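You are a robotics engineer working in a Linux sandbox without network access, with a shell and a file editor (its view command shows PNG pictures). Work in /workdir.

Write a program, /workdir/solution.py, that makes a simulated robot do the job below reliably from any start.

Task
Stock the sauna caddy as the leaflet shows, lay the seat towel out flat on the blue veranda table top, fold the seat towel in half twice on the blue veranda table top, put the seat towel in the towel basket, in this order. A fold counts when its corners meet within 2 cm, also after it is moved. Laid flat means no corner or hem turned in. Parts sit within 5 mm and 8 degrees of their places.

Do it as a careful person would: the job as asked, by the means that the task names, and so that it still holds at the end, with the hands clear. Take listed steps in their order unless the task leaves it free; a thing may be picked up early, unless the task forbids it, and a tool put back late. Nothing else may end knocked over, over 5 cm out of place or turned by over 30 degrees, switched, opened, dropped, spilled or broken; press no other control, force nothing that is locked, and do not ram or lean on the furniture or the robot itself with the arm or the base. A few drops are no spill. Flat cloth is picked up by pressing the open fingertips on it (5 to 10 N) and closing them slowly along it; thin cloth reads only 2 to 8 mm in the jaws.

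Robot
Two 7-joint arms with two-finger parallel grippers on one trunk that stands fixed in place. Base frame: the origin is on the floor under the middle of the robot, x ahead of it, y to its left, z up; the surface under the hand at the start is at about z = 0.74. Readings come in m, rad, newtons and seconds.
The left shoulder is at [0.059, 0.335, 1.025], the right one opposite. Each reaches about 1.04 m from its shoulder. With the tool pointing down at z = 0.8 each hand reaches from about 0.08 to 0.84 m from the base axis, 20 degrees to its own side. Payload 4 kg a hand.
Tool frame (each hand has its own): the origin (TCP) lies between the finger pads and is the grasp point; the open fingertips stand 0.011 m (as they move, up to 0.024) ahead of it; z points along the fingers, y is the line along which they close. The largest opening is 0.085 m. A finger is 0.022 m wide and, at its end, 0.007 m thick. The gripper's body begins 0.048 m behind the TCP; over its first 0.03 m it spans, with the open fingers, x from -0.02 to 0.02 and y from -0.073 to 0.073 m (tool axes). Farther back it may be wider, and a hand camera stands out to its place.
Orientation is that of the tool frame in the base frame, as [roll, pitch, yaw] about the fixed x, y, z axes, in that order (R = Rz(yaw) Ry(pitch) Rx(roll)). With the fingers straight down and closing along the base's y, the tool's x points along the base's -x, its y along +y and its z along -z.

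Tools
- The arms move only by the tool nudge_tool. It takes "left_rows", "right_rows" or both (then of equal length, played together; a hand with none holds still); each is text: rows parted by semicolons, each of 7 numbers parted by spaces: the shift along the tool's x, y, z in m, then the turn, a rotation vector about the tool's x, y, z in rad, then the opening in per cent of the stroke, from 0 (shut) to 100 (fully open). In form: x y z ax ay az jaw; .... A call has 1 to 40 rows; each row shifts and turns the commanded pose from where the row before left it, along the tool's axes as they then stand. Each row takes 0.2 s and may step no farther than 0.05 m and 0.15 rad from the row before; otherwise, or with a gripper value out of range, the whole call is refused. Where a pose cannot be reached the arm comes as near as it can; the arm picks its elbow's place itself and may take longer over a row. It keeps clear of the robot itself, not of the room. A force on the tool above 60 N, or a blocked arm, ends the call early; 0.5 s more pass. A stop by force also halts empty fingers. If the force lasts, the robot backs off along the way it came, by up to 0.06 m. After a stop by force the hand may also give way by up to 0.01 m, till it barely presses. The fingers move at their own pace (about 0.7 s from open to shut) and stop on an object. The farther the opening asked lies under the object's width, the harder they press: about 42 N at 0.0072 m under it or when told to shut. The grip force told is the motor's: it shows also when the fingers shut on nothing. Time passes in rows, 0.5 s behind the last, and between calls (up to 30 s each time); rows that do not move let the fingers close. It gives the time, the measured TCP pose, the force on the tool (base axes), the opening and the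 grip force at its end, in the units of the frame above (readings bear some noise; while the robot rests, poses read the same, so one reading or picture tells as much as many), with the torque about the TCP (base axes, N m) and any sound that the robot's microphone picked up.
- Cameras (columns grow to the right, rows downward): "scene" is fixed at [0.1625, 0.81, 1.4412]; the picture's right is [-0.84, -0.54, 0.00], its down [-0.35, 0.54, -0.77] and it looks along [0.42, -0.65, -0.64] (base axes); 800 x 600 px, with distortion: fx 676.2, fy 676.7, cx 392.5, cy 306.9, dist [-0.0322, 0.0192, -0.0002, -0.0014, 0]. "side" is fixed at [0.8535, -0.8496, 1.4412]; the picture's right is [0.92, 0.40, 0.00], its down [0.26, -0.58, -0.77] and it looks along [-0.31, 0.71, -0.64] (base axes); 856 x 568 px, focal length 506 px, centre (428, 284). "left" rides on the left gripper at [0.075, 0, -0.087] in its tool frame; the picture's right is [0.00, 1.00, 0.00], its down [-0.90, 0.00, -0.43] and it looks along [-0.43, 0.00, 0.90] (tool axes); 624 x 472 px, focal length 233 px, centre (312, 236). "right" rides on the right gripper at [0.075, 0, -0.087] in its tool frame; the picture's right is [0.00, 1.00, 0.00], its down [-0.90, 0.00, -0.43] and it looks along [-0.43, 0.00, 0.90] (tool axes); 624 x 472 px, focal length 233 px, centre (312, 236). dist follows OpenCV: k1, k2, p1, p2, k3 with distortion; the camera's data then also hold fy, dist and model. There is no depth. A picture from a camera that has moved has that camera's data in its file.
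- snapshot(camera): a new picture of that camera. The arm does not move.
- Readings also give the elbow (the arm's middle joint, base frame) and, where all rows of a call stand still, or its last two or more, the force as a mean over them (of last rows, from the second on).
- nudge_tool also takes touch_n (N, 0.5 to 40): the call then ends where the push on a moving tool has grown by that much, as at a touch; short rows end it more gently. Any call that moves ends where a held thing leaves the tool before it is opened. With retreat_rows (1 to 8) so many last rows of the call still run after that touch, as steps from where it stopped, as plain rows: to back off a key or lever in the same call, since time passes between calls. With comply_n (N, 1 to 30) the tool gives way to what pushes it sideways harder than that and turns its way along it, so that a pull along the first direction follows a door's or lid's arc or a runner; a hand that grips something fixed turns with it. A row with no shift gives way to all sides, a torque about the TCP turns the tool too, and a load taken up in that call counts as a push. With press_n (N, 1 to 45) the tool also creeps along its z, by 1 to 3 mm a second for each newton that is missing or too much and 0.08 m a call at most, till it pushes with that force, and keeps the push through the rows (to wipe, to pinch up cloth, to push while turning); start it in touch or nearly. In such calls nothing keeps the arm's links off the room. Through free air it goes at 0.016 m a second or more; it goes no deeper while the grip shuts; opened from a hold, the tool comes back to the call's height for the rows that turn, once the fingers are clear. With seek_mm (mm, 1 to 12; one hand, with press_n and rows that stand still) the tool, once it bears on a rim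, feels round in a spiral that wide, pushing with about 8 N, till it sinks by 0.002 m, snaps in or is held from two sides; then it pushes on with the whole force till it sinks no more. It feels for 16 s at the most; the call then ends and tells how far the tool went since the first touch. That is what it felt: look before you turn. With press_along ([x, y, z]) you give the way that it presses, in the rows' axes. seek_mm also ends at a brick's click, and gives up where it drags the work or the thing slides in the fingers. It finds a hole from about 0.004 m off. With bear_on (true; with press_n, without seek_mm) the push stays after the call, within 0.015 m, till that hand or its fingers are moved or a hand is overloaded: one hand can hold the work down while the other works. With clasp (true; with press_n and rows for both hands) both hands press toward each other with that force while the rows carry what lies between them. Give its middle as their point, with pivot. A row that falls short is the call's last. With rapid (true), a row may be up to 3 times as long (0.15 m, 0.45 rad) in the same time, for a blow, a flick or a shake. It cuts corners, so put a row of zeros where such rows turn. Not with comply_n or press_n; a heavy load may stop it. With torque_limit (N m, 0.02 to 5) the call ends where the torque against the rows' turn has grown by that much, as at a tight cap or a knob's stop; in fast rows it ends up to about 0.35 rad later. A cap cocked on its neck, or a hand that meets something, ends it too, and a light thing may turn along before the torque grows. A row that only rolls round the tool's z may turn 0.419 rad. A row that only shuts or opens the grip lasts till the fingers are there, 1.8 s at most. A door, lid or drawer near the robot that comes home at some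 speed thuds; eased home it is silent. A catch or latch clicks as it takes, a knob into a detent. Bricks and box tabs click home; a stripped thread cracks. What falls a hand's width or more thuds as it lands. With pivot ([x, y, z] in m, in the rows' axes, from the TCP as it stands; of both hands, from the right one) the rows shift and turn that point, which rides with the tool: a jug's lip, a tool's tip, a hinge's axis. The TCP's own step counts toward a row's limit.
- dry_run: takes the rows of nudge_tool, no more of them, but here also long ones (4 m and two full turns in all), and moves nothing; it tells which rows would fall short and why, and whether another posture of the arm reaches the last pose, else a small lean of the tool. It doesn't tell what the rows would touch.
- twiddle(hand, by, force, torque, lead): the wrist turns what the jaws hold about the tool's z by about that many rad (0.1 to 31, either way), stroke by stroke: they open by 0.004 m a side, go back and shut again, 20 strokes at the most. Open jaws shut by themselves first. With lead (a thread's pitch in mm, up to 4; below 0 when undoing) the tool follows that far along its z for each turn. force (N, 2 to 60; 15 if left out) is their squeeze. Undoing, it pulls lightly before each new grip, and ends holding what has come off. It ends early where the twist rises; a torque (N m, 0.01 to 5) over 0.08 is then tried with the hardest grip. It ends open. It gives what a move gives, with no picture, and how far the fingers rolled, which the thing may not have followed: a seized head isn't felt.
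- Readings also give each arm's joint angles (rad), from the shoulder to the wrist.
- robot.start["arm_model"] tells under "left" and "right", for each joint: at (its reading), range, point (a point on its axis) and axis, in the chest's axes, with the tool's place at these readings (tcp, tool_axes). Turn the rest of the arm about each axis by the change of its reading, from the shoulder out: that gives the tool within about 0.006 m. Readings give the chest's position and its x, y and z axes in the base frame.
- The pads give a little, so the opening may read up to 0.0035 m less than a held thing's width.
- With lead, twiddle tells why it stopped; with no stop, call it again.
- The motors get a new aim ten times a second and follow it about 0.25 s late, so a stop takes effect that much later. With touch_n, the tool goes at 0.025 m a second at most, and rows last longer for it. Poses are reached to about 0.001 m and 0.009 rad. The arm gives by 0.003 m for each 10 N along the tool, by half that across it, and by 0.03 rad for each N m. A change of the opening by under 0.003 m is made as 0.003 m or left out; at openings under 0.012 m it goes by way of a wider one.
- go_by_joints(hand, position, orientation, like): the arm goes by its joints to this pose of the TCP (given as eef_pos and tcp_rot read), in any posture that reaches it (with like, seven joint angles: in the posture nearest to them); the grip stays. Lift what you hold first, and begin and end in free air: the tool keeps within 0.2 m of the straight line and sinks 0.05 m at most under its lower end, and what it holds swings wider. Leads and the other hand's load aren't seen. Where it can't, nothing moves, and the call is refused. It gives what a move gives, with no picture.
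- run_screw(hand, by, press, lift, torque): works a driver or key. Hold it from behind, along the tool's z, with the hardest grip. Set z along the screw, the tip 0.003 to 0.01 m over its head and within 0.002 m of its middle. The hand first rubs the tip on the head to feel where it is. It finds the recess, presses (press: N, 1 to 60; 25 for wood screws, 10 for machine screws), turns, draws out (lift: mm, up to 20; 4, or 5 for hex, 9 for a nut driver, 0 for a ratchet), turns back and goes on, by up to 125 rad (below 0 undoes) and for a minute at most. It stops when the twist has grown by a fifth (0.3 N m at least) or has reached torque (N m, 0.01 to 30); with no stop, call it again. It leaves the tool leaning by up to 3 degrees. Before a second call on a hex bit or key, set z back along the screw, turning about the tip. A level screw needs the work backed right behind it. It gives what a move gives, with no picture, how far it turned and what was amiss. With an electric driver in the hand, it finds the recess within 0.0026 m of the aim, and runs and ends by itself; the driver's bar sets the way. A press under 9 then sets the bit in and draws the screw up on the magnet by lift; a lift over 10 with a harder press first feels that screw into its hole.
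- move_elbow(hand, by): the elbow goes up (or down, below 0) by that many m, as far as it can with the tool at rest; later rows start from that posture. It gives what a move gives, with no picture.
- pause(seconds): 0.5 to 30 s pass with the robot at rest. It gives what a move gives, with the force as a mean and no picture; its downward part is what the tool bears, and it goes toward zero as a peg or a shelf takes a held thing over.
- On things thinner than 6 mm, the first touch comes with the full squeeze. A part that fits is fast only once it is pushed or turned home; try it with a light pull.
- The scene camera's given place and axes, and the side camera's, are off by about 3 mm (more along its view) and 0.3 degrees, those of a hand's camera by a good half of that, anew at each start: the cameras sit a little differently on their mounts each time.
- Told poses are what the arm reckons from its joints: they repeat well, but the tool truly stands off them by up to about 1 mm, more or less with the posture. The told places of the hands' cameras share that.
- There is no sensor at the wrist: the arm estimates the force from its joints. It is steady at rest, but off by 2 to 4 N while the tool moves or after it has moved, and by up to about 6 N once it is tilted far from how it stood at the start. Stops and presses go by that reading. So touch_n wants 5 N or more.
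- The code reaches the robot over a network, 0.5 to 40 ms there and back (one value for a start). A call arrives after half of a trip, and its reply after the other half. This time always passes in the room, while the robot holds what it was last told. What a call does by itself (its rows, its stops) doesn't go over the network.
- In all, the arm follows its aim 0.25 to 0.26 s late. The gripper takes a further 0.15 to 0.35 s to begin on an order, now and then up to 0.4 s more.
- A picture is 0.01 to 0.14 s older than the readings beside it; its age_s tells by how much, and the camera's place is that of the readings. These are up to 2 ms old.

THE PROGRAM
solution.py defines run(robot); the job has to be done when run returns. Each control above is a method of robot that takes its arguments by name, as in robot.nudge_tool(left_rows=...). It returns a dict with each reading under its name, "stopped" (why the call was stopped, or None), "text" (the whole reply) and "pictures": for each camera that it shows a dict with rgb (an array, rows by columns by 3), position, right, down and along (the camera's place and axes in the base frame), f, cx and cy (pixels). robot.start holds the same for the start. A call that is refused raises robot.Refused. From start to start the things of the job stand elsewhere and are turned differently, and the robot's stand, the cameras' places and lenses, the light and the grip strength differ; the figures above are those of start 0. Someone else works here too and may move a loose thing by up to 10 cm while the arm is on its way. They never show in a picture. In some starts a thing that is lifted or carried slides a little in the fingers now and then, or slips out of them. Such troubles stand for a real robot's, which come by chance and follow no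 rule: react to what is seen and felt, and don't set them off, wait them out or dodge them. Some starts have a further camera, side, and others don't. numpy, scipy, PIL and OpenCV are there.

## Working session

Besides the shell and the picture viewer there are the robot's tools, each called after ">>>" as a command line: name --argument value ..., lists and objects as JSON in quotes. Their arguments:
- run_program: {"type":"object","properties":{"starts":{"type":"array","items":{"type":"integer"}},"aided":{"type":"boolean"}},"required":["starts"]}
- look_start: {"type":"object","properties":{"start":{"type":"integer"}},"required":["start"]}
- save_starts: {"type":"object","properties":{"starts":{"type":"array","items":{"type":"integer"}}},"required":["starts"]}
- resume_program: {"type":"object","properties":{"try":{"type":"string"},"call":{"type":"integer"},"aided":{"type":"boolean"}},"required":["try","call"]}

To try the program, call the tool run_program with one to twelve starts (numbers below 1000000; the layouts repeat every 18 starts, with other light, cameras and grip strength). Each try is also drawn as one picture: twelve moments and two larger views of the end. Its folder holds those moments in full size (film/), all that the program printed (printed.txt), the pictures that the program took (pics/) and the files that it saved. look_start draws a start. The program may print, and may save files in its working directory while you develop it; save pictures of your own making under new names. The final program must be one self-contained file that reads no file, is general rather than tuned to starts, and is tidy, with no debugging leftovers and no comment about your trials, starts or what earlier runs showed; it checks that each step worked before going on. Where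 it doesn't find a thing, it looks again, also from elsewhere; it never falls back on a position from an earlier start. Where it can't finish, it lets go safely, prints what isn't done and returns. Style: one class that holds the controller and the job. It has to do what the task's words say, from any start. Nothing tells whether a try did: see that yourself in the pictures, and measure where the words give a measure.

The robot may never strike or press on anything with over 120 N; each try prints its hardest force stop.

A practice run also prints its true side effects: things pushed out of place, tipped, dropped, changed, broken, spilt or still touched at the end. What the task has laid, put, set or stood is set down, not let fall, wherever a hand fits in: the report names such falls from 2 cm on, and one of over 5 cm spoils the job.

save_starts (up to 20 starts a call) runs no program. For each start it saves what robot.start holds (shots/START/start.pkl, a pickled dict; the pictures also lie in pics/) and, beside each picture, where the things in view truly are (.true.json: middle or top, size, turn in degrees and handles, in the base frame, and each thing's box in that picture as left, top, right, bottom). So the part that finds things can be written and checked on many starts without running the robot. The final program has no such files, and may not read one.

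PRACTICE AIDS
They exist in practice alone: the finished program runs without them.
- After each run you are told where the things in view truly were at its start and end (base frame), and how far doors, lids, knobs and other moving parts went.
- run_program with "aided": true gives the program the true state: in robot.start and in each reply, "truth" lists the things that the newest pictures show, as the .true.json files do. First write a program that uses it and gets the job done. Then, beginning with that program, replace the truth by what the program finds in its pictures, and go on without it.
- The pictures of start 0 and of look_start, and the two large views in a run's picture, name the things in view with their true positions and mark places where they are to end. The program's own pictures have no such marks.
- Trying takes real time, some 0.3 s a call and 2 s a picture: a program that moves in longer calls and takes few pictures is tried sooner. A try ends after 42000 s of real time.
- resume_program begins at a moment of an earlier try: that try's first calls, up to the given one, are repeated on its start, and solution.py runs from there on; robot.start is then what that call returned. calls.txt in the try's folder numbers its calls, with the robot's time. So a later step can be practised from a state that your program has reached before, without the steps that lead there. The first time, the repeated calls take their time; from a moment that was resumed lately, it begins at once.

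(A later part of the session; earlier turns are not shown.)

```bash
cd /workdir; sed -n 900,1298p dev/core.py
```

```text
    def stock_caddy(self):
        """Put the parts in their holes in the leaflet's order, looking anew after each setback."""
        for turn in range(10):
            if self.take_stock(turn):
                for part in PARTS[len(self.stocked):]:
                    if part not in self.loose or not self.stock(part):
                        self.note("SETBACK", part.name)
                        break
                    del self.loose[part]
                    self.stocked.append(part)
                else:
                    return True
        return False

    # ---- seeing the towel ----

    def room(self, points):
        """How far table points lie from the front edge, the basket, the caddy and the leaflet."""
        def from_box(frame, size):
            return np.linalg.norm(np.maximum(np.abs(within(frame, points)) - np.array(size[:2]) / 2, 0), axis=-1)

        stand = np.r_[placed(self.leaflet, (0.2, 0.0)), self.leaflet[2]]
        return np.stack([points[..., 0] - self.front, from_box(self.basket, BASKET), from_box(self.caddy, CADDY_SIZE),
                         from_box(stand, (0.4, LEAFLET[1]))], -1)

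    def look_down(self, hand, place, z):
        """A picture of the table round a place."""
        yaw = SIDE[hand] * max(0.0, SIDE[hand] * bearing(place - SHOULDER[hand][:2]) + 0.25)
        self.go(hand, self.leaning(hand, place, z - TABLE, yaw, STROKE), rest=2)
        return self.look(hand)

    def find_site(self):
        """Find the basket and the table's edge, and choose where the towel is to lie. Returns whether that worked."""
        for turn in range(4):
            shift = 0.05 * min(turn, 1) * heading(2.4 * turn)
            views = [self.look_down("right", shift + place, 1.12) for place in ((0.36, -0.2), (0.55, -0.3))]
            front, (basket, contrast) = table_front(views[0]), find_basket(views)
            self.note("front", front, "basket", basket, round(contrast, 2))
            if front is not None and contrast > 0.4:
                self.front, self.basket = front, basket
                sites = plane_grid((0.35, -0.25), (0.65, 0.25), 0.005).reshape(-1, 2)
                spare = self.room(sites[:, None] + spaced(SQUARE * TOWEL[::-1], 0.02)).min(1) - (0.055, 0.08, 0.09, 0.06)
                crowding = np.sum(np.minimum(spare, 0) ** 2, axis=1) + 0.02 * np.sum((sites - (0.48, 0.0)) ** 2, axis=1)
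                self.site = sites[np.argmin(crowding)]
                self.note("site", self.site, spare[np.argmin(crowding)])
                self.park("right")
                return True
        return False

    def map_towel(self, view):
        grid = plane_grid((self.front, self.basket[1] - 0.1), (self.front + TABLE_DEPTH - 0.05, self.caddy[1] + 0.1), CELL)
        return map_cloth(view, grid, np.all(self.room(grid) > (0.005, 0.008, 0.008, 0.008), axis=-1))

    def see_towel(self, place, z=1.13):
        """Look at the towel, from higher up or farther aside until all of it shows."""
        cloth = None
        for turn in range(4):
            cloth = self.map_towel(self.look_down("left", place + (0.01, 0.0), min(z + 0.04 * turn, 1.2)))
            if cloth is None:
                place = self.site + 0.12 * heading(2.4 * turn)
            elif cloth.cut:
                place = (cloth.outline.min(0) + cloth.outline.max(0)) / 2
            else:
                break
        return cloth

    # ---- handling the towel ----

    def leaning(self, hand, place, lift, yaw, gap):
        """The most upright reachable pose with the fingertips over a place; near the table, both equally high."""
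        azimuth = bearing(np.subtract(place, SHOULDER[hand][:2]))
        yaw = azimuth + SIDE[hand] * np.clip(SIDE[hand] * (yaw - azimuth), 0.13, 5.4)
        away = heading(azimuth - yaw)
        ways = [unit(away * (1, 0)), away] if lift < 0.03 else [away]
        for way, lean in ((way, lean) for way in ways for lean in np.arange(0, 0.6 if way[1] == 0 else 1.2, 0.02)):
            ahead, aside = np.sin(lean) * way
            pose = Pose(0, 0, 0, yaw, np.arctan2(ahead, np.cos(lean)), np.arcsin(aside), gap)
            axes = tool_axes(pose)
            tips = raised(place, TABLE + lift + np.abs(axes[2, :2]) @ (0.011, gap / 2 + 0.005))
            pose = Pose(*(tips - tip_reach(gap) * axes[:, 2]), *pose[3:])
            if self.spare_reach(hand, pose) > 0.012:
                break
        return pose

    def nearest_yaw(self, hand, place, way):
        """The yaw nearest to the hand's own in which its fingers close along a way."""
        yaws = [self.wrist_yaw(hand, place, bearing(way) + turn) for turn in (np.pi / 2, -np.pi / 2)]
        return sorted(yaws, key=lambda choice: abs(choice[0] - self.goal[hand].yaw) + 10 * (choice[1] < 0))[0][0]

    def fits(self, hand, pose):
        """Whether a hand reaches a pose and has room there."""
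        posts = self.obstacles(None)
        posts = posts[np.linalg.norm(posts[:, :2] - pose[:2], axis=1) < 0.2]
        return self.spare_reach(hand, pose) > 0.01 and self.clearance(pose, box_points(hand_boxes(pose.gap), 0.02), posts) > 0.004

    def apart(self, *poses):
        """The least distance between the hands in two poses."""
        one, other = (pose[:3] + box_points(hand_boxes(pose.gap), 0.025) @ tool_axes(pose).T for pose in poses)
        return cdist(one, other).min()

    def park(self, *hands):
        """Take empty hands up and out of the way."""
        paths = {}
        for hand in hands:
            now = self.goal[hand]
            paths[hand] = [now if now.z > 0.88 else self.leaning(hand, now[:2], 0.13, now.yaw, now.gap),
                           self.park_pose(hand)._replace(gap=STROKE)]
        if not self.move(paths):
            for hand in hands:
                self.home(hand)

    def hands_at(self, hold, gap):
        return {hand: self.leaning(hand, hold[:2] + SIDE[hand] * hold.span / 2 * heading(hold.angle), hold.lift,
                                   hold.angle + self.twist[hand], gap) for hand in SIDE}

    def carry(self, *holds, gap=0.0, pace=0.04, **options):
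        """Lead both hands together through some holds. Returns whether they arrived."""
        steps = []
        for hold in holds:
            change = np.subtract(hold, self.hold)
            count = int(np.ceil(max((np.linalg.norm(change[:3]) + abs(change[4]) / 2) / pace, abs(change[3]) / 0.1, 1)))
            steps += [self.hands_at(Hold(*(self.hold + change * (k + 1) / count)), gap) for k in range(count)]
            self.hold = hold
        return self.move({hand: [step[hand] for step in steps] for hand in SIDE}, **options)

    def measure_hold(self):
        """Take the hold from where the shut fingertips are."""
        self.hold = hold_between(*(place + tip_reach(0) * axes[:, 2] - TABLE * UP for place, axes in map(self.tool, SIDE)))

    def grips(self, *hands):
        return all(self.goal[hand].gap == 0 and self.width(hand) > 0.0007 for hand in hands)

    def pinch(self, poses, press=True):
        """Close the fingertips slowly along the cloth and ease it off the table. Returns whether all hands have cloth."""
        closing = {}
        for hand, pose in poses.items():
            if press:
                self.go(hand, pose._replace(z=pose.z - 0.006), touch_n=6)
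                self.note("touch", hand, np.round(pose, 3), round(self.tool(hand)[0][2] - pose.z, 4))
            level = self.tool(hand)[0][2] - 0.0035 if press else pose.z
            gaps = np.linspace(pose.gap, 0.0, 8)
            sag = np.abs(tool_axes(pose)[2, 1:]) @ [gaps / 2, [tip_reach(gap) for gap in gaps]]
            levels = level + 0.8 * np.r_[0, sag[:-1] - sag[0]]
            closing[hand] = [pose._replace(x=pose.x + 0.001 * (k % 2), z=z, gap=gap) for k, (z, gap) in enumerate(zip(levels, gaps))]
        self.move(closing, rest=3)
        self.note("shut", [(self.width(hand), self.state[hand + "_ft_force"]) for hand in poses])
        self.move({hand: [path[-1]._replace(z=path[-1].z + rise) for rise in np.geomspace(0.0015, 0.02, 9)]
                   for hand, path in closing.items()}, rest=1)
        self.note("eased", [self.width(hand) for hand in poses])
        self.peek(*poses)
        return self.grips(*poses)

    def drop(self, *hands):
        """Open the fingers where they are and leave."""
        self.move({hand: [self.goal[hand]._replace(z=self.goal[hand].z + 0.001, gap=0.03)] for hand in hands}, rest=3)
        self.park(*hands)

    def pinch_tip(self, hand, tip, inward):
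        """Pinch the cloth just inside a tip of its outline, and deeper in if that fails."""
        for depth in (0.02, 0.035, 0.06):
            place = tip + depth * inward
            pose = self.leaning(hand, place, 0.0, self.nearest_yaw(hand, place, inward), 0.04)
            if self.fits(hand, pose) and pose.x > self.front + 0.015 and self.apart(pose, self.goal[OTHER[hand]]) > 0.03:
                above = self.leaning(hand, place, 0.14, pose.yaw, pose.gap)
                if self.go(hand, above, pose._replace(z=pose.z + 0.04)) and self.pinch({hand: pose}):
                    return True
                self.set_gap(hand, 0.04, rest=2)
                self.go(hand, above)
        return False

    def choose_twist(self, holds, gap):
        """Turn each hand's camera inward or outward, so that both have room in some holds. Returns whether they do."""
        options = {hand: [] for hand in SIDE}
        for halves in range(-1, 4):
            self.twist = {hand: SIDE[hand] * np.pi * halves for hand in SIDE}
            for hand in SIDE:
                poses = [self.hands_at(hold, gap)[hand] for hold in holds]
                strain = max(abs(pose.yaw - hold.angle - self.twist[hand]) for pose, hold in zip(poses, holds))
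                if strain < 0.5 and all(self.fits(hand, pose) for pose in poses):
                    options[hand].append((self.twist[hand], 0.05 * strain + 0.0005 * halves, poses))
        best = -np.inf
        for (left, left_cost, left_poses), (right, right_cost, right_poses) in product(*options.values()):
            apart = min(0.05, *map(self.apart, left_poses, right_poses))
            if apart > 0.02 and apart - left_cost - right_cost > best:
                best, self.twist = apart - left_cost - right_cost, {"left": left, "right": right}
        return best > -np.inf

    def plan_lay(self, grip, gap, end, way, length):
        """The holds that lift cloth till a length hangs free and draw it down along a way to an end; None without room."""
        high = Hold(*(end[:2] - (length + 0.025) * way), end.lift + length + 0.045, end.angle, grip.span)
        holds = [grip, Hold(*(2 * np.array(grip[:2]) + high[:2]) / 3, high.lift, grip.angle, grip.span), high,
                 high._replace(lift=end.lift + length + 0.014), shifted(end, -0.02 * way, 0.018), end, shifted(end, 0.018 * way)]
        if grip.x - grip.span / 2 * abs(np.cos(grip.angle)) > self.front + 0.012 and self.choose_twist(holds, gap):
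            return holds
        self.note("no room", np.round(grip, 3), np.round(end, 3))
        return None

    def pinch_pair(self, hold, gap):
        """Pinch the cloth at both places of a hold, closing across the line between them. Returns whether that worked."""
        poses = self.hands_at(hold, gap)
        self.park(*SIDE)
        self.hold = Hold(0.45, 0.0, 0.25, np.pi / 2, 0.5)
        ready = self.move({hand: [pose] for hand, pose in self.hands_at(self.hold, gap).items()})
        ready = ready and self.carry(hold._replace(lift=0.14), gap=gap)
        ready = ready and self.move({hand: [pose._replace(z=pose.z + 0.02)] for hand, pose in poses.items()}, rest=1)
        self.hold = hold._replace(lift=hold.lift + 0.02)
        if ready and (hold.lift == 0 or self.move({hand: [pose] for hand, pose in poses.items()})):
            return self.pinch(poses, press=hold.lift == 0)
        return False

    def lay(self, holds, gap, least=0.0):
        """Carry out a planned lay, if the jaws catch cloth of some least thickness. Returns whether all went well."""
        if not (self.pinch_pair(holds[0], gap) and all(self.width(hand) > least for hand in SIDE)):
            self.drop(*SIDE)
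            return False
        hung = self.carry(self.hold._replace(lift=0.05), *holds[1:3], rest=5) and self.grips(*SIDE)
        self.note("hung", hung, [self.width(hand) for hand in SIDE])
        self.scene()
        if not (hung and self.carry(*holds[3:-1], pace=0.025)):
            self.abandon()
            return False
        self.release(holds[-1])
        return True

    def release(self, hold):
        """Open the fingers on the way to a hold, and leave."""
        self.peek(*SIDE)
        self.carry(hold, gap=0.036, rest=3)
        self.carry(hold._replace(lift=0.15), gap=0.036)
        self.park(*SIDE)

    def abandon(self):
        """Set down in the clear whatever the hands still hold."""
        holding = [hand for hand in SIDE if self.grips(hand)]
        if holding and all(self.goal[hand].gap == 0 for hand in SIDE):
            self.measure_hold()
            aside = sum(SIDE[hand] for hand in holding) * self.hold.span / 2
            self.carry(self.hold._replace(lift=max(self.hold.lift, 0.25)),
                       Hold(self.site[0], self.site[1] - aside / 2, 0.4, np.pi / 2, self.hold.span))
        if len(holding) == 2:
            self.carry(Hold(self.site[0] + 0.08, self.site[1], 0.02, np.pi / 2, min(self.hold.span, 0.3)))
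        elif holding:
            hand = holding[0]
            self.park(OTHER[hand])
            self.go(hand, *(self.leaning(hand, self.site + (ahead, SIDE[hand] * aside), lift, 0.0, 0.0)
                            for ahead, aside, lift in ((0.0, -0.05, 0.4), (0.05, 0.12, 0.02))))
        self.drop(*SIDE)

    def draw_out(self, hand):
        """Hang the towel from one hand, draw it along the table, and pinch its tail with the other hand."""
        way = np.array([0.0, SIDE[hand]])
        here, line = np.array(self.goal[hand][:2]), self.site + (0.02, 0.0)
        self.go(hand, self.leaning(hand, (2 * here + line) / 3, 0.2, self.goal[hand].yaw, 0.0),
                self.leaning(hand, line - 0.18 * way, 0.55, 0.0, 0.0), rest=4)
        if not self.grips(hand):
            return False
        self.go(hand, *(self.leaning(hand, line + along * way, lift, 0.0, 0.0) for along, lift in ((0.0, 0.4), (0.19, 0.19), (0.23, 0.16))),
                pace=0.035)
        cloth = self.map_towel(self.look_down(OTHER[hand], line - 0.16 * way + (0.03, 0.0), 1.02)) if self.grips(hand) else None
        self.tell("kite")
        if cloth is None:
            return False
        tail = find_tip(cloth, -way)
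        corners = [corner for corner in find_corners(cloth) if (corner[0] - tail[0]) @ way < 0.05]
        self.note("corners", np.round(corners, 3).tolist())
        return self.pinch_tip(OTHER[hand], *min(corners or [tail], key=lambda corner: corner[0] @ way))

    def stretch(self):
        """Lift the towel by both hands and part them until it is taut. Returns whether both still have it."""
        self.measure_hold()
        self.twist = {hand: np.pi * np.round(self.goal[hand].yaw / np.pi) - np.pi / 2 for hand in SIDE}
        place = np.array(self.goal["left"][:2]), np.array(self.goal["right"][:2])
        self.move({hand: [self.leaning(hand, at, 0.17, self.twist[hand] + self.hold.angle, 0.0)] for hand, at in zip(SIDE, place)})
        self.hold = self.hold._replace(lift=0.17)
        if self.grips(*SIDE) and self.carry(Hold(*self.site, 0.3, np.pi / 2, min(self.hold.span, 0.3))):
            self.carry(self.hold._replace(span=0.51), touch_n=5)
            self.measure_hold()
            self.note("span", self.hold.span)
            self.carry(self.hold._replace(span=self.hold.span - 0.012))
        return self.grips(*SIDE)

    def open_heap(self, cloth, turn):
        """Take the towel by a tip and by the corner that then hangs lowest, and lay it down stretched between them."""
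        middle = cloth.outline.mean(0)
        tips = sorted((find_tip(cloth, heading(angle)) for angle in np.arange(0, 2 * np.pi, np.pi / 8)),
                      key=lambda found: -np.linalg.norm(found[0] - middle))
        corners = sorted(find_corners(cloth), key=lambda found: bluntness(cloth, found[0], (0.018, 0.035, 0.05)))
        tips = [(tip, inward) for tip, inward in corners[turn % 3 // 2:] + tips[2 * (turn % 4):]
                if np.all(self.room(tip + 0.02 * inward) > (0.02, 0.06, 0.07, 0.05))]
        tip, inward = tips[0] if tips else (middle, unit(self.site - middle))
        hand = "left" if tip[1] > middle[1] else "right"
        self.park(*SIDE)
        if not self.pinch_tip(hand, tip, inward):
            return self.park(hand)
        for passes in range(3):
            if not (self.draw_out(hand) and self.stretch()):
                return self.abandon()
            if self.hold.span > 0.36 or passes == 2:
                break
            self.carry(self.hold._replace(lift=0.06, span=min(self.hold.span, 0.28)))
            self.drop(hand)
            hand = OTHER[hand]
        line = self.site + (0.11, 0.0) + np.arange(-0.3, 0.3, 0.005)[:, None] * (0, 1)
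        free = line[np.all(self.room(line) > (0.0, 0.075, 0.085, 0.045), axis=1) | (np.abs(line - self.site)[:, 1] < 0.15)]
        end = Hold(*free.mean(0), 0.008, np.pi / 2, min(self.hold.span, np.ptp(free[:, 1])))
        if not self.carry(shifted(end, (-0.3, 0.0), 0.31)._replace(span=self.hold.span), shifted(end, (-0.12, 0.0), 0.12), end, pace=0.03):
            return self.abandon()
        self.release(end)

    def lay_by_hem(self, hem):
        """Take a hem by its ends and lay the towel out behind it. Returns whether there was room to try."""
        line = hem.line
        inward = leftward(line[-1] - line[0])
        ends = [end + 0.014 * unit(inner - end) + 0.012 * inward for end, inner in (line[:2], line[:-3:-1])]
        right, left = sorted(ends, key=lambda end: end[1] + 0.4 * end[0] * (line[0, 1] + line[-1, 1]) / 2)
        grip = hold_between(*raised([left, right], 0.0))
        if hem.drop == TOWEL[1]:
            angle, way = np.pi / 2, heading(np.pi if inward[0] < 0 and hem.merit > 0.8 else 0.0)
        else:
            angle = 0.0 if left[0] > right[0] else np.pi
            way = heading(angle + np.pi / 2)
        for short in (0.02, 0.04, 0.06):
            end = self.site + (hem.drop / 2 - short) * way
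            holds = self.plan_lay(grip, 0.04, Hold(*end, 0.004, angle, grip.span), way, hem.drop - 0.02)
            if holds is not None:
                self.last_held = end
                self.lay(holds, 0.04)
                return True
        return False

    def smooth(self, corners):
        """Skim outward over each pair of opposite corners, just clear of the flat cloth."""
        outward = unit(unit(corners - np.roll(corners, 1, 0)) + unit(corners - np.roll(corners, -1, 0)))
        self.park(*SIDE)
        for pair in ((0, 2), (1, 3)):
            paths = {}
            for hand, k in zip(SIDE, sorted(pair, key=lambda k: -corners[k, 1])):
                yaw = self.nearest_yaw(hand, corners[k], outward[k])
                for beyond, turn in product((0.02, 0.005, -0.01), (0.0, SIDE[hand] * np.pi, -SIDE[hand] * np.pi)):
                    path = [self.leaning(hand, corners[k] + along * outward[k], lift, yaw + turn, 0.0)
                            for along, lift in ((-0.07, 0.13), (-0.07, 0.025), (-0.07, 0.004), (beyond, 0.004), (beyond, 0.13))]
                    if abs(path[3].yaw - yaw - turn) < 0.5 and self.fits(hand, path[3]):
                        paths[hand] = path
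                        break
            self.note("skim", {hand: np.round(path[3][:4], 2) for hand, path in paths.items()})
            if paths and self.move({hand: path[:2] for hand, path in paths.items()}):
                self.move({hand: path[2:4] for hand, path in paths.items()}, pace=0.02)
                self.move({hand: path[4:] for hand, path in paths.items()})
        self.park(*SIDE)

    def lies_as(self, cloth, size, stray, misfit):
        """The corners, long side first, if the cloth lies as a rectangle of a size within some limits; otherwise None."""
        if cloth is None or cloth.cut:
            return None
        corners, strayed = fit_sheet(cloth)
        sides = np.linalg.norm(np.roll(corners, -1, 0) - corners, axis=1)
        first = int(sides[0] + sides[2] < sides[1] + sides[3])
        errors = np.roll(sides, -first) - np.tile(size, 2)
        self.note("sheet", np.round(errors * 1000), "stray", round(strayed * 1000, 1), "area", round(cloth.area / np.prod(size), 3))
        return np.roll(corners, -first, 0) if strayed < stray and np.abs(errors).max() < misfit else None

    def spread_towel(self):
        """Work the towel until it lies flat. Returns its corners, or None."""
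        smoothed = False
        for turn in range(self.ROUNDS):
            cloth = self.see_towel(self.site)
            self.tell("round")
            corners = self.lies_as(cloth, TOWEL, *((0.009, 0.012) if smoothed else (0.035, 0.025)))
            if corners is not None and smoothed:
                return corners
            smoothed = corners is not None
            if smoothed:
                self.smooth(corners)
            elif cloth is not None:
                hems = find_hems(cloth)
                hems.sort(key=lambda hem: 0.15 * (np.linalg.norm(hem.line[[0, -1]].mean(0) - self.last_held) < 0.09) - hem.merit)
                self.note("hems", [(np.round(hem.line[[0, -1]], 3).tolist(), round(hem.merit, 2)) for hem in hems[:3]])
                if not any(self.lay_by_hem(hem) for hem in hems[:8]):
                    self.open_heap(cloth, turn)
        return None

    def fold(self, corners, layers):
        """Fold a sheet in half across its long side: lift it by the line of the crease and draw it down again."""
        near, far = sorted(((corners[0] + corners[1]) / 2, (corners[2] + corners[3]) / 2), key=lambda end: end[0])
        inset = 0.014 * unit(far - near)
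        grip = hold_between(*raised([near + inset, far - inset], 0.0))
        gap, angle, way = (0.04, np.pi / 2, heading(np.pi)) if layers == 1 else (self.FOLD_GAP, np.pi, heading(-np.pi / 2))
        length = TOWEL[layers - 1] / 2 - gap / 2 + 0.008
        holds = self.plan_lay(grip, gap, Hold(*(self.site + length / 2 * way), 0.004 * layers, angle, grip.span), way, length)
        return holds is not None and self.lay(holds, gap, least=0.004 * (layers - 1))

    def stow(self):
        """Take the folded towel again by the crease where it was let go, and lay it in the basket."""
        return False


def run(robot):
    pass
```

```bash
cd /workdir; for f in devjob tw3 res ir2 fake t15 lg rounds corn crop; do echo "=== $f"; cat dev/$f.py; done; cat solution.py
```

```text
=== devjob
import sys, pickle, time, json, traceback
sys.path.insert(0, '/workdir/dev')
from core import *
import core
np.set_printoptions(suppress=True, linewidth=200, precision=4)
NAMES = {'first can': 'berry cordial can', 'second can': 'berry cordial can', 'green bottle': 'green scent bottle', 'brown bottle': 'brown scent bottle',
         'grey bottle': 'grey scent bottle', 'balm pot': 'foot balm pot', 'soap': 'round yellow soap', 'brush': 'round bath brush'}

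def watchdog(limit):
    """Ends a practice try that takes too long."""
    import threading, os, signal, faulthandler
    def late(*a): raise TimeoutError('watchdog')
    try:
        signal.signal(signal.SIGALRM, late); signal.alarm(int(limit))
    except ValueError:
        pass
    t = threading.Timer(limit + 120, lambda: os._exit(3)); t.daemon = True; t.start()

class Spy:
    """Logs every call of the robot."""
    def __init__(s, robot):
        s._r = robot; s.start = robot.start; s.Refused = robot.Refused; s.n = 0; s.truth = robot.start.get('truth'); s.t = robot.start.get('t', 0)
        s.f = open('log.txt', 'w', buffering=1); s.t0 = time.time()
    def __getattr__(s, name):
        fn = getattr(s._r, name)
        def call(**kw):
            r = fn(**kw); s.n += 1
            if r.get('truth') and (name == 'snapshot' or not s.truth): s.truth = r['truth']
            s.t = r.get('t', s.t)
            if r.get('stopped') and 'as much as was asked' not in r['stopped']: print(f'  [{s.n}] STOP', r['stopped'][:200], file=s.f)
            for l in r['text'].split('\n'):
                if name != 'dry_run' and any(k in l for k in ('out of reach', 'sound', 'heard', 'thud', 'click')): print(f'  [{s.n}] !!', l[:200], file=s.f)
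            return r
        return call

class Dev(SaunaJob):
    LIMIT = 3300
    def __init__(s, robot):
        s.views = []; watchdog(s.LIMIT)
        super().__init__(Spy(robot))
    def note(s, *a):
        print(f'[{s.robot.n} v{len(s.views) - 1} t{s.robot.t:.0f} r{time.time() - s.robot.t0:.0f}]', *a, file=s.robot.f)
    def look(s, hand):
        v = super().look(hand)
        s.views.append(dict(hand=hand, tool=v['tool'], gap=s.width(hand), truth=s.robot.truth, mount=s.mount[hand].copy(), n=s.robot.n, goal=dict(s.goal),
                            tools={h: s.tool(h) for h in SIDE}, by=sys._getframe(1).f_code.co_name))
        v['index'] = len(s.views) - 1; s.save()
        return v
    def save(s):
        pickle.dump(s.views, open('views.pkl', 'wb'))
    def things(s, name):
        return [t for t in s.robot.truth if t['name'] == name] if s.robot.truth else []
=== tw3
from devjob import *
import os, re
class T(Dev):
    DEPTH=0.002; INSET=0.012; GAP=0.04; ROUNDS=6
    def truth(s):
        return (s.things('seat towel') or [None])[0]
    def tell(s, tag):
        t = s.truth()
        if t: s.note('T', tag, 'open', t['lies_open'], 'top', t['top_z'], t['own_corners'])
    def peek(s, *hands):
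        for h in hands: s.look(h)
    def scene(s):
        s.robot.snapshot(camera='scene')
def number():
    m = re.search(r'start(\d+)', os.getcwd()); return int(m.group(1)) if m else 0
class V(T):
    def release(s, way):
        s.peek(*SIDE)
        fwd = lambda d, **k: s.hold._replace(x=s.hold.x + d * way[0], y=s.hold.y + d * way[1], **k)
        if s.REL == 0: s.carry(fwd(0.018), gap=0.036, rest=3)
        else:
            s.carry(s.hold, gap=0.016, rest=2)
            s.carry(fwd(0.035, lift=s.hold.lift - 0.001), gap=0.016, pace=0.01, rest=1)
        s.carry(s.hold._replace(lift=0.15), gap=s.goal['left'].gap)
        s.park(*SIDE)
def sheet(j, size, tag):
    c = j.see_towel(j.site, 1.05); j.tell(tag)
    q = j.lies_as(c, size, 0.008)
    return q if q is not None else j.lies_as(c, size, 0.03)
def run(robot):
    j = V(robot); k = number()
    j.REL = int(k % 3 == 2); j.FOLD_GAP = (0.04, 0.03)[k % 2]
    try:
        j.note('VAR', j.FOLD_GAP, j.REL)
        j.home('right')
        ok = j.stock_caddy(); j.note('STOCKED', ok)
        j.park('left')
        if ok and j.find_site():
            c = j.spread_towel()
            if c is None: c = sheet(j, TOWEL, 'last')
            if c is not None and j.fold(c, TOWEL, np.array([-1.0, 0])):
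                half = (TOWEL[1], TOWEL[0] / 2)
                c = sheet(j, half, 'half')
                if c is not None and j.fold(c, half, np.array([0, -1.0])):
                    c = sheet(j, np.array(TOWEL) / 2, 'quarter')
                    if c is not None:
                        j.stow(c); j.look_down('right', j.basket[:2], 1.0); j.tell('stowed')
    except Exception:
        j.note(traceback.format_exc())
    finally:
        j.save()
=== res
"""set a job up for a resumed try"""
from devjob import *
import re
class R(Dev):
    DEPTH=0.002; INSET=0.012; GAP=0.04; ROUNDS=6; FOLD_GAP=0.04
    def restore(s, run):
        log = open(f'/workdir/runs/{run}/log.txt').read(); f = lambda t: np.array(t.split(), float)
        m = re.findall(r'calibrated \[(.*?)\] \S+ \[(.*?)\]', log)[-1]
        s.caddy = f(m[0]); s.mount['left'] = f(m[1]) / 1000
        s.leaflet = f(re.findall(r'leaflet \[(.*?)\]', log)[-1]); s.basket = f(re.findall(r'basket \[(.*?)\]', log)[-1])
        s.front = float(re.findall(r'front ([\d.]+)', log)[-1]); s.site = f(re.findall(r'site \[(.*?)\]', log)[-1])
        s.stocked = list(PARTS)
        s.note('calibrated', s.caddy, 1, s.mount['left'] * 1000); s.note('leaflet', s.leaflet); s.note('front', s.front, 'basket', s.basket); s.note('site', s.site); s.note('STOCKED')
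        for h in SIDE:
            s.goal[h] = s.goal[h]._replace(yaw=s.wrist_yaw(h, s.goal[h], s.goal[h].yaw)[0])
    def truth(s):
        return (s.things('seat towel') or [None])[0]
    def tell(s, tag):
        t = s.truth()
        if t: s.note('T', tag, 'open', t['lies_open'], 'top', t['top_z'], t['own_corners'])
    def true_corners(s, tag=None):
        s.robot.snapshot(camera='scene')
        c = np.array(s.truth()['own_corners'])
        if tag: s.note('C', tag, np.round((c - (0, 0, 0.741)) * 1000).astype(int).tolist(), s.truth()['top_z'])
        return c
    def peek(s, *hands):
        for h in hands: s.look(h)
    def scene(s):
        s.robot.snapshot(camera='scene')
def guard(fn, cls=R):
    def run(robot):
        j = cls(robot)
        try: fn(j)
        except Exception: j.note(traceback.format_exc())
        finally: j.save()
    return run
=== ir2
from res import *
def pad(j, hand, place, way, gap=0.0):
    yaws = [j.wrist_yaw(hand, place, bearing(way) + k * np.pi / 2) for k in (1, -1)]
    yaw = min(yaws, key=lambda c: abs(c[0] - j.goal[hand].yaw) + 10 * (c[1] < 0.35))[0]
    return lambda p, z: j.leaning(hand, p, z, yaw, gap, level=True)
def skim(j, c, ks):
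    mid = c[:, :2].mean(0); paths = {}
    for k in ks:
        hand = 'left' if c[k, 1] > mid[1] else 'right'
        out = unit(unit(c[k, :2] - c[k - 1, :2]) + unit(c[k, :2] - c[(k + 1) % 4, :2]))
        at = pad(j, hand, c[k, :2], out); p = c[k, :2]
        paths[hand] = [at(p - 0.06 * out, 0.08), at(p - 0.06 * out, 0.02), at(p - 0.06 * out, 0.0045), at(p + 0.02 * out, 0.0045), at(p + 0.02 * out, 0.08)]
    j.move({h: p[:2] for h, p in paths.items()}); j.move({h: p[2:] for h, p in paths.items()}, pace=0.02)
def close(j, poses, depth, steps, wig):
    t0 = j.robot.t
    for hand, pose in poses.items(): j.go(hand, pose._replace(z=pose.z - 0.006), touch_n=6)
    hz = [round(1000 * (j.tool(h)[0][2] - p.z), 1) for h, p in poses.items()]
    low = {h: p._replace(z=j.tool(h)[0][2] - depth) for h, p in poses.items()}
    j.move({h: [p] for h, p in low.items()}, rest=2); f0 = [j.state[h + '_ft_force'][2] for h in poses]; t1 = j.robot.t
    j.move({h: [p._replace(x=p.x + wig * (k % 2), gap=p.gap * (1 - k / steps)) for k in range(1, steps + 1)] for h, p in low.items()}, rest=3)
    w0 = [j.width(h) for h in poses]; f1 = [j.state[h + '_ft_force'][2] for h in poses]; t2 = j.robot.t
    j.move({h: [p._replace(z=p.z + 0.0015 * k, gap=0) for k in range(1, 9)] for h, p in low.items()}, rest=2)
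    j.note('PINCH', round(poses['left'].gap, 3), depth, steps, wig, 'touch', hz, 'F', f0, f1, 'w', w0, 'lifted', [j.width(h) for h in poses], 'time', round(t2 - t1, 1))
    j.peek('right')
    j.move({h: [p._replace(gap=0, z=p.z + 0.001)] for h, p in low.items()})
    j.move({h: [p._replace(z=p.z + 0.0005)] for h, p in low.items()}, rest=4)
def main(j):
    j.restore('012_start11')
    c = j.true_corners('begin'); j.park(*SIDE)
    skim(j, c, (0, 1)); skim(j, c, (2, 3)); j.park(*SIDE); j.true_corners('skimmed')
    q = j.lies_as(j.see_towel(j.site), TOWEL, 0.01); j.tell('round')
    j.fold(q, TOWEL, np.array([-1.0, 0]))
    q = j.lies_as(j.see_towel(j.site, 1.05), (TOWEL[1], TOWEL[0] / 2), 0.02); j.tell('half')
    m = q.mean(0); j.park(*SIDE); j.twist = {'left': -np.pi, 'right': -2 * np.pi}
    for i, (gap, depth, steps, wig) in enumerate([(0.04, 0.006, 4, 0.001), (0.06, 0.002, 4, 0.002), (0.06, 0.007, 1, 0.001), (0.04, 0.0, 4, 0.003), (0.08, 0.004, 6, 0.002), (0.05, 0.01, 4, 0.002)]):
        hold = Hold(m[0], m[1] + (-0.1, 0.0, 0.1, -0.05, 0.05, 0.0)[i], 0.0, np.pi, 0.19)
        poses = j.hands_at(hold, gap, True)
        j.move({h: [j.goal[h]._replace(z=max(j.goal[h].z, 0.81)), p._replace(z=p.z + 0.06, y=p.y + SIDE[h] * 0.15 * (i == 0)), p._replace(z=p.z + 0.06), p._replace(z=p.z + 0.012)] for h, p in poses.items()}, rest=1)
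        close(j, poses, depth, steps, wig); j.true_corners(i)
    j.park(*SIDE); j.see_towel(j.site, 1.05); j.tell('half')
run = guard(main)
=== fake
"""A stand-in robot that follows the rows exactly and shows a recorded picture: finds plain bugs before a real try."""
from rd import *
import types
class Fake:
    class Refused(Exception): pass
    def __init__(s):
        s.start = pickle.load(open('/workdir/shots/0/start.pkl', 'rb')); s.st = {k: v for k, v in s.start.items() if k not in ('pictures',)}
        s.st.update(stopped=None, text='')
    def nudge_tool(s, **kw):
        n = set()
        for h in SIDE:
            if h + '_rows' in kw:
                p = np.array(s.st[h + '_eef_pos'], float); R = Rotation.from_euler('xyz', s.st[h + '_tcp_rot'])
                rows = np.array([r.split() for r in kw[h + '_rows'].split(';')], float); n.add(len(rows)); assert len(rows) <= 40
                for r in rows:
                    assert np.linalg.norm(r[:3]) <= 0.05 and np.linalg.norm(r[3:6]) <= 0.15, r
                    p = p + R.apply(r[:3]); R = R * Rotation.from_rotvec(r[3:6])
                s.st.update({h + '_eef_pos': list(p), h + '_tcp_rot': list(R.as_euler('xyz')), h + '_gripper_width': max(0.002, r[6] * 0.00085)})
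        assert len(n) == 1
        return dict(s.st)
    def go_by_joints(s, hand, position, orientation, like):
        s.st.update({hand + '_eef_pos': position, hand + '_tcp_rot': orientation}); return dict(s.st)
    def pause(s, **kw): return dict(s.st)
    def snapshot(s, camera):
        return dict(s.st, pictures={camera: s.start['pictures'][camera]})
=== t15
"""fake run of the towel stage on recorded cloth maps"""
from t14 import *
from fake import Fake
import itertools, traceback
class F(SaunaJob):
    ROUNDS=7; FOLD_GAP=0.062
    def note(s,*a):
        if a[0] in('no room',): print('  ',*a)
    def tell(s,t): pass
    def peek(s,*a): pass
    def scene(s): pass
    def see_towel(s,place,z=1.13): return next(s.rounds)
    def map_towel(s,v): return next(s.kites)
    def move(s,paths,**kw):
        old=dict(s.goal); ok=super().move(paths,**kw); who=sys._getframe(1).f_code.co_name+'<'+sys._getframe(2).f_code.co_name
        full={h:[old[h]]+list(paths.get(h,[old[h]]*len(next(iter(paths.values()))))) for h in SIDE}
        fine={h:[Pose(*(np.array(a)+t*(np.array(b)-a))) for a,b in zip(full[h],full[h][1:]) for t in ((1,) if len(full[h])>10 else (0.25,0.5,0.75,1))] for h in SIDE}
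        for h in paths:
            p=min(fine[h],key=lambda p:s.spare_reach(h,p))
            if s.spare_reach(h,p)<0.003: print('   reach',h,np.round(p,2),who)
            c=[s.clearance(p,box_points(hand_boxes(p.gap),0.03),s.obstacles(None)) if p.z<1.02 else 1 for p in fine[h]]
            if min(c)<0.002: print('   clear',h,round(min(c),3),np.round(fine[h][np.argmin(c)],2),who)
        a=list(map(s.apart,fine['left'],fine['right'])); k=np.argmin(a)
        if a[k]<0.02: print('   apart',round(a[k],3),who,np.round(fine['left'][k][:6],2),np.round(fine['right'][k][:6],2))
        return ok
for d in sys.argv[1:]:
    q=Run(d); lg=setup(q); L=[(tag,q.j.map_towel(q.view(int(i)))) for i,tag in re.findall(r'v(\d+) .* T (\w+)',lg) if int(i)<len(q.meta)]
    print(d,[None if c is None else round(c.area/0.1419,2) for t,c in L if t=='round'])
    j=F(Fake()); j.caddy,j.leaflet,j.basket,j.front=q.j.caddy,q.j.leaflet,q.j.basket,q.j.front; j.stocked=list(PARTS)
    j.site=np.array(re.findall(r'site \[(.*?)\]',lg)[-1].split(),float)
    j.rounds=itertools.cycle([c for t,c in L if t=='round']); j.kites=itertools.cycle([c for t,c in L if t=='kite'])
    try:
        j.home('left'); j.home('right'); j.spread_towel()
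        c=j.site+SQUARE[[1,2,3,0]]*TOWEL[::-1]; j.smooth(c)
        half=(TOWEL[1],TOWEL[0]/2)
        print(j.fold(c,1), j.fold(j.site+SQUARE[[1,2,3,0]]*half[::-1],2))
    except Exception: traceback.print_exc()
=== lg
import sys,glob,re
for d in sys.argv[1:]:
    L=open(glob.glob('/workdir/runs/'+d)[0]+'/log.txt').read().split('\n'); out=[]; on=False
    for l in L:
        if 'VAR' in l: out.append(l.split('] ',1)[1])
        if 'STOCKED' in l: on=True
        if not on: continue
        m=re.match(r'\[(\d+) v(\d+) t(\d+) r(\d+)\] (.*)',l)
        t=m.group(5) if m else l
        if t.startswith('T '): out.append('|v%s c%s %s %s'%(m.group(2),m.group(1),t.split()[1],t.split()[3]))
        elif t.startswith('shut'): out.append('shut'+'/'.join('%.1f'%(1000*float(x)) for x in re.findall(r'\((-?[\d.]+),',t)))
        elif t.startswith(('span','hung')): out.append(t[:10])
        elif t.startswith('no room'): out.append('NOROOM')
        elif t.startswith('front') and 'None' in t: out.append('nofront')
        elif 'STOP' in t or '!!' in t or 'Error' in t: out.append(t.strip()[:70])
    print(d,' '.join(out),'r='+re.findall(r' r(\d+)\]',' '.join(L))[-1])
=== rounds
"""top views of the logged towel states: rounds.py cols size run:tags ..."""
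from top import *
import re
cols,size=int(sys.argv[1]),int(sys.argv[2]); ims=[]
for a in sys.argv[3:]:
    d,tags=a.split(':'); r=Run(d); log=open(r.d+'/log.txt').read(); row=[]
    for i,tag in re.findall(r'v(\d+) .* T (\w+)',log):
        if tag in tags.split(',') and int(i)<len(r.meta):
            v=r.view(int(i)); t=[t for t in v['meta']['truth'] if t['name']=='seat towel']
            if not t: continue
            half=0.3 if tag in('round','last','kite') else 0.2
            im,px=top(v,np.array(t[0]['centre'][:2]),half,2*half/size)
            cv2.putText(im,f"{d.split('start')[1]} v{i} {t[0]['lies_open']}",(3,15),0,0.5,(0,255,255),1); row.append(im)
    if 'round' in tags: row=(row[1:]+[np.zeros((9,9,3),np.uint8)]*cols)[:cols]
    ims+=row
mont(ims,'/workdir/v/a.png',cols,size,size)
=== corn
"""corn.py run:i,j ... : the four corners close up"""
from top import *
ims=[]
for a in sys.argv[1:]:
    d,idx=a.split(':'); r=Run(d)
    for i in idx.split(','):
        v=r.view(int(i)); t=[t for t in v['meta']['truth'] if t['name']=='seat towel'][0]
        for k,c in enumerate(t['own_corners']):
            im,px=top(v,np.array(c[:2]),0.045,0.09/190); cv2.putText(im,f"{d.split('start')[1]} v{i} z{1000*(c[2]-0.741):.0f}",(3,15),0,0.5,(0,255,255),1); ims.append(im)
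mont(ims,'/workdir/v/a.png',8,190,190)
=== crop
"""crop.py cols width run:i,j,k ... : the region round the fingertips"""
from rd import *
ims=[]
for a in sys.argv[3:]:
    d,idx=a.split(':'); r=Run(d)
    for i in idx.split(','):
        im=cv2.imread(r.files[int(i)])[170:370,182:442].copy(); cv2.putText(im,d.split('start')[1]+' v'+i,(2,12),0,0.45,(0,255,255),1); ims.append(im)
w=int(sys.argv[2]); mont(ims,'/workdir/v/b.png',int(sys.argv[1]),w,int(w*200/260))
import sys; sys.path.insert(0, '/workdir/dev')
from ir2 import run
```

```bash
cd /workdir; for f in rd top t14 mont; do echo "=== $f"; cat dev/$f.py; done; ls runs; nproc; cat shots/0/pics/*scene*.true.json 2>/dev/null | head -80; ls shots/0 shots/0/pics
```

```text
=== rd
"""reading runs"""
import sys, glob, pickle, os
sys.path.insert(0, '/workdir/dev')
from core import *
import geo
from mont import mont
np.set_printoptions(suppress=True, linewidth=200, precision=4)
class _R: pass
def job(cls=SaunaJob):
    r = _R(); r.start = pickle.load(open('/workdir/shots/0/start.pkl', 'rb')); return cls(r)
class Run:
    def __init__(s, d, cls=SaunaJob):
        s.d = d if os.path.isdir(d) else glob.glob('/workdir/runs/' + d)[0]
        s.meta = pickle.load(open(s.d + '/views.pkl', 'rb'))
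        s.files = [f for f in sorted(glob.glob(s.d + '/pics/*.png'), key=lambda f: int(os.path.basename(f).split('_')[0])) if not os.path.basename(f).startswith('000') and ('left' in f[-10:] or 'right' in f[-10:])]
        s.files = s.files[len(s.files) - len(s.meta):]
        s.j = job(cls)
    def view(s, i):
        m = s.meta[i]; s.j.mount[m['hand']] = m['mount']
        v = s.j.make_view(m['hand'], geo.load(s.files[i]), m['tool'], m['gap']); v['meta'] = m
        return v
    def bgr(s, i):
        im = cv2.imread(s.files[i]); cv2.putText(im, f'v{i}', (4, 460), 0, 0.8, (0, 255, 255), 2); return im
if __name__ == '__main__':
    r = Run(sys.argv[1]); cols = int(sys.argv[2]); w = int(sys.argv[3]); idx = []
    for a in sys.argv[4:]:
        idx += list(range(int(a.split(':')[0]), min(len(r.meta), int(a.split(':')[1])))) if ':' in a else [int(a)]
    mont([r.bgr(i) for i in idx], '/workdir/v/a.png', cols, w, int(w * 472 / 624))
=== top
from rd import *
def top(v, c, half, cell=0.0006, z=TABLE+0.002, marks=True):
    g = plane_grid(np.array(c)-half, np.array(c)+half, cell)[::-1, ::-1]
    im = (np.clip(sample(v['rgb'], project(v, raised(g, z))),0,1)*255).astype(np.uint8)[..., ::-1].copy()
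    px = lambda p: (int((c[1]+half-p[1])/cell), int((c[0]+half-p[0])/cell))
    if marks:
        for t in v['meta']['truth'] or []:
            if t['name']=='seat towel':
                for i,p in enumerate(t['own_corners']):
                    q = on_plane(v, project(v, np.array(p)), z)
                    cv2.circle(im, px(q), 4, (0,255,0), 1); cv2.putText(im, str(i), (px(q)[0]+5,px(q)[1]-5), 0, 0.5, (0,255,0), 1)
    return im, px
=== t14
from top import *
import re
SaunaJob.note=lambda s,*a:None
def setup(r):
    j=r.j; T={t['name']:t for m in r.meta for t in m['truth'] or [] if 'yaw' in t}
    j.caddy=np.r_[T['sauna caddy']['centre'][:2],np.radians(T['sauna caddy']['yaw'])]
    log=open(r.d+'/log.txt').read(); f=lambda t:np.array(t.split(),float)
    j.leaflet=f(re.findall(r'leaflet \[(.*?)\]',log)[-1]); j.basket=f(re.findall(r'basket \[(.*?)\]',log)[-1])
    i=[i for i,m in enumerate(r.meta) if m['by']=='look_down'][0]; j.front=table_front(r.view(i)); return log
def draw(j,v,label,size):
    c=j.map_towel(v)
    if c is None: return np.zeros((9,9,3),np.uint8)
    im,px=top(v,(c.outline.min(0)+c.outline.max(0))/2,0.29,0.58/size)
    H=sorted(find_hems(c),key=lambda h:-h.merit)
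    if H: cv2.polylines(im,[np.array([px(p) for p in H[0].line])],False,(0,255,255),2); label+=' %.2f'%H[0].merit
    for p,b in find_corners(c): cv2.line(im,px(p),px(p-0.03*b),(255,0,255),2)
    cv2.putText(im,label,(3,14),0,0.45,(0,255,255),1)
    return im
if __name__=='__main__':
    ims=[]
    for s in (9,11):
        r=Run(f'011_start{s}'); setup(r); print(r.j.front)
    for s,ks in ((0,(0,1,2)),(1,(0,1,2,3,4,5,6)),(2,(1,2,3,4,8)),(3,(0,1,2,5)),(4,(1,3,5)),(7,(1,2,3,4)),(8,(1,2,5)),(10,(0,1,2))):
        r=Run(f'011_start{s}'); log=setup(r); I=re.findall(r'v(\d+) .* T (\w+)',log)
        for k in ks: ims.append(draw(r.j,r.view(int(I[k][0])),f'{s} v{I[k][0]}',240))
    mont(ims[:32],'/workdir/v/a.png',8,240,240)
=== mont
import sys,cv2,numpy as np,os
def mont(files,out,cols=3,w=624,h=472):
    ims=[]
    for f in files:
        im=cv2.imread(f) if isinstance(f,str) else f
        s=min(w/im.shape[1],h/im.shape[0])
        im=cv2.resize(im,None,fx=s,fy=s,interpolation=cv2.INTER_AREA if s<1 else cv2.INTER_CUBIC)
        c=np.zeros((h,w,3),np.uint8); c[:min(h,im.shape[0]),:min(w,im.shape[1])]=im[:h,:w]
        if isinstance(f,str):
            cv2.putText(c,os.path.basename(f)[:-4],(4,14),0,0.5,(0,0,0),3);cv2.putText(c,os.path.basename(f)[:-4],(4,14),0,0.5,(0,255,255),1)
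        ims.append(c)
    while len(ims)%cols: ims.append(np.zeros((h,w,3),np.uint8))
    cv2.imwrite(out,np.vstack([np.hstack(ims[i:i+cols]) for i in range(0,len(ims),cols)]))
if __name__=='__main__':
    out,cols,w=sys.argv[1],int(sys.argv[2]),int(sys.argv[3])
    mont(sys.argv[4:],out,cols,w,int(w*472/624))
002_start0
003_start5
004_start15
004_start17
004_start3
004_start6
005_start14
006_start0
006_start1
006_start10
006_start13
006_start15
006_start16
006_start2
006_start3
006_start6
006_start9
007_start3
008_start6
009_start0
009_start1
009_start10
009_start11
009_start2
009_start3
009_start4
009_start5
009_start6
009_start7
009_start8
009_start9
010_start0
011_start0
011_start1
011_start10
011_start11
011_start2
011_start3
011_start4
011_start5
011_start6
011_start7
011_start8
011_start9
012_start10
012_start11
012_start12
012_start13
012_start14
012_start15
012_start16
012_start17
012_start6
012_start7
012_start8
012_start9
013_start11
014_start11
2
{"time_s": 0.0, "things": [{"name": "sauna caddy", "centre": [0.624, 0.397, 0.751], "size": [0.144, 0.32, 0.022], "yaw": -97.0, "tilt": 0, "foot_top_z": [0.74, 0.762], "box": [151, 334, 397, 528]}, {"name": "brown scent bottle", "centre": [0.557, 0.236, 0.785], "size": [0.034, 0.034, 0.09], "yaw": -179.0, "tilt": 0, "foot_top_z": [0.74, 0.83], "box": [365, 321, 390, 379]}, {"name": "green scent bottle", "centre": [0.739, 0.134, 0.785], "size": [0.034, 0.034, 0.09], "yaw": -42.0, "tilt": 0, "foot_top_z": [0.74, 0.83], "box": [308, 244, 332, 299]}, {"name": "grey scent bottle", "centre": [0.589, 0.069, 0.785], "size": [0.034, 0.034, 0.09], "yaw": 160.0, "tilt": 0, "foot_top_z": [0.74, 0.83], "box": [409, 254, 431, 309]}, {"name": "foot balm pot", "centre": [0.453, 0.125, 0.766], "size": [0.042, 0.042, 0.052], "yaw": 87.0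, "tilt": 0, "foot_top_z": [0.74, 0.792], "box": [464, 320, 495, 364]}, {"name": "round yellow soap", "centre": [0.47, -0.024, 0.758], "size": [0.046, 0.046, 0.036], "yaw": 64.0, "tilt": 0, "foot_top_z": [0.74, 0.776], "box": [496, 274, 526, 306]}, {"name": "round bath brush", "centre": [0.493, 0.202, 0.773], "size": [0.048, 0.048, 0.066], "yaw": 22.0, "tilt": 0, "foot_top_z": [0.74, 0.806], "box": [412, 336, 446, 386]}, {"name": "berry cordial can", "centre": [0.609, 0.159, 0.786], "size": [0.053, 0.053, 0.092], "yaw": -103.0, "tilt": 0, "foot_top_z": [0.74, 0.832], "box": [359, 273, 396, 337]}, {"name": "berry cordial can", "centre": [0.716, 0.054, 0.786], "size": [0.053, 0.053, 0.092], "yaw": 119.0, "tilt": 0, "foot_top_z": [0.74, 0.832], "box": [343, 220, 377, 281]}, {"name": "seat towel", "centre": [0.546, -0.115, 0.759], "corners": [[0.429, -0.126, 0.75], [0.507, -0.282, 0.752], [0.636, -0.107, 0.763], [0.572, 0.015, 0.752]], "top_z": 0.802, "own_corners": [[0.556, -0.01, 0.741], [0.611, -0.158, 0.741], [0.492, -0.231, 0.742], [0.447, -0.064, 0.756]], "lies_open": 0.27, "box": [425, 210, 567, 287]}, {"name": "blue veranda table top", "top": [0.72, -0.05, 0.74], "size": [1.39, 0.69], "yaw": -90.0}, {"name": "towel basket", "top": [0.595, -0.42, 0.745], "size": [0.215, 0.265], "yaw": -90.0}, {"name": "towel basket", "centre": [0.595, -0.42, 0.76], "size": [0.225, 0.275, 0.04], "yaw": -90.0, "tilt": 0, "foot_top_z": [0.74, 0.78], "box": [456, 127, 620, 219]}]}shots/0:
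pics
start.pkl

shots/0/pics:
000_left.json
000_left.png
000_left.true.json
000_right.json
000_right.png
000_right.true.json
000_scene.json
000_scene.png
000_scene.true.json
000_side.json
000_side.png
000_side.true.json
```

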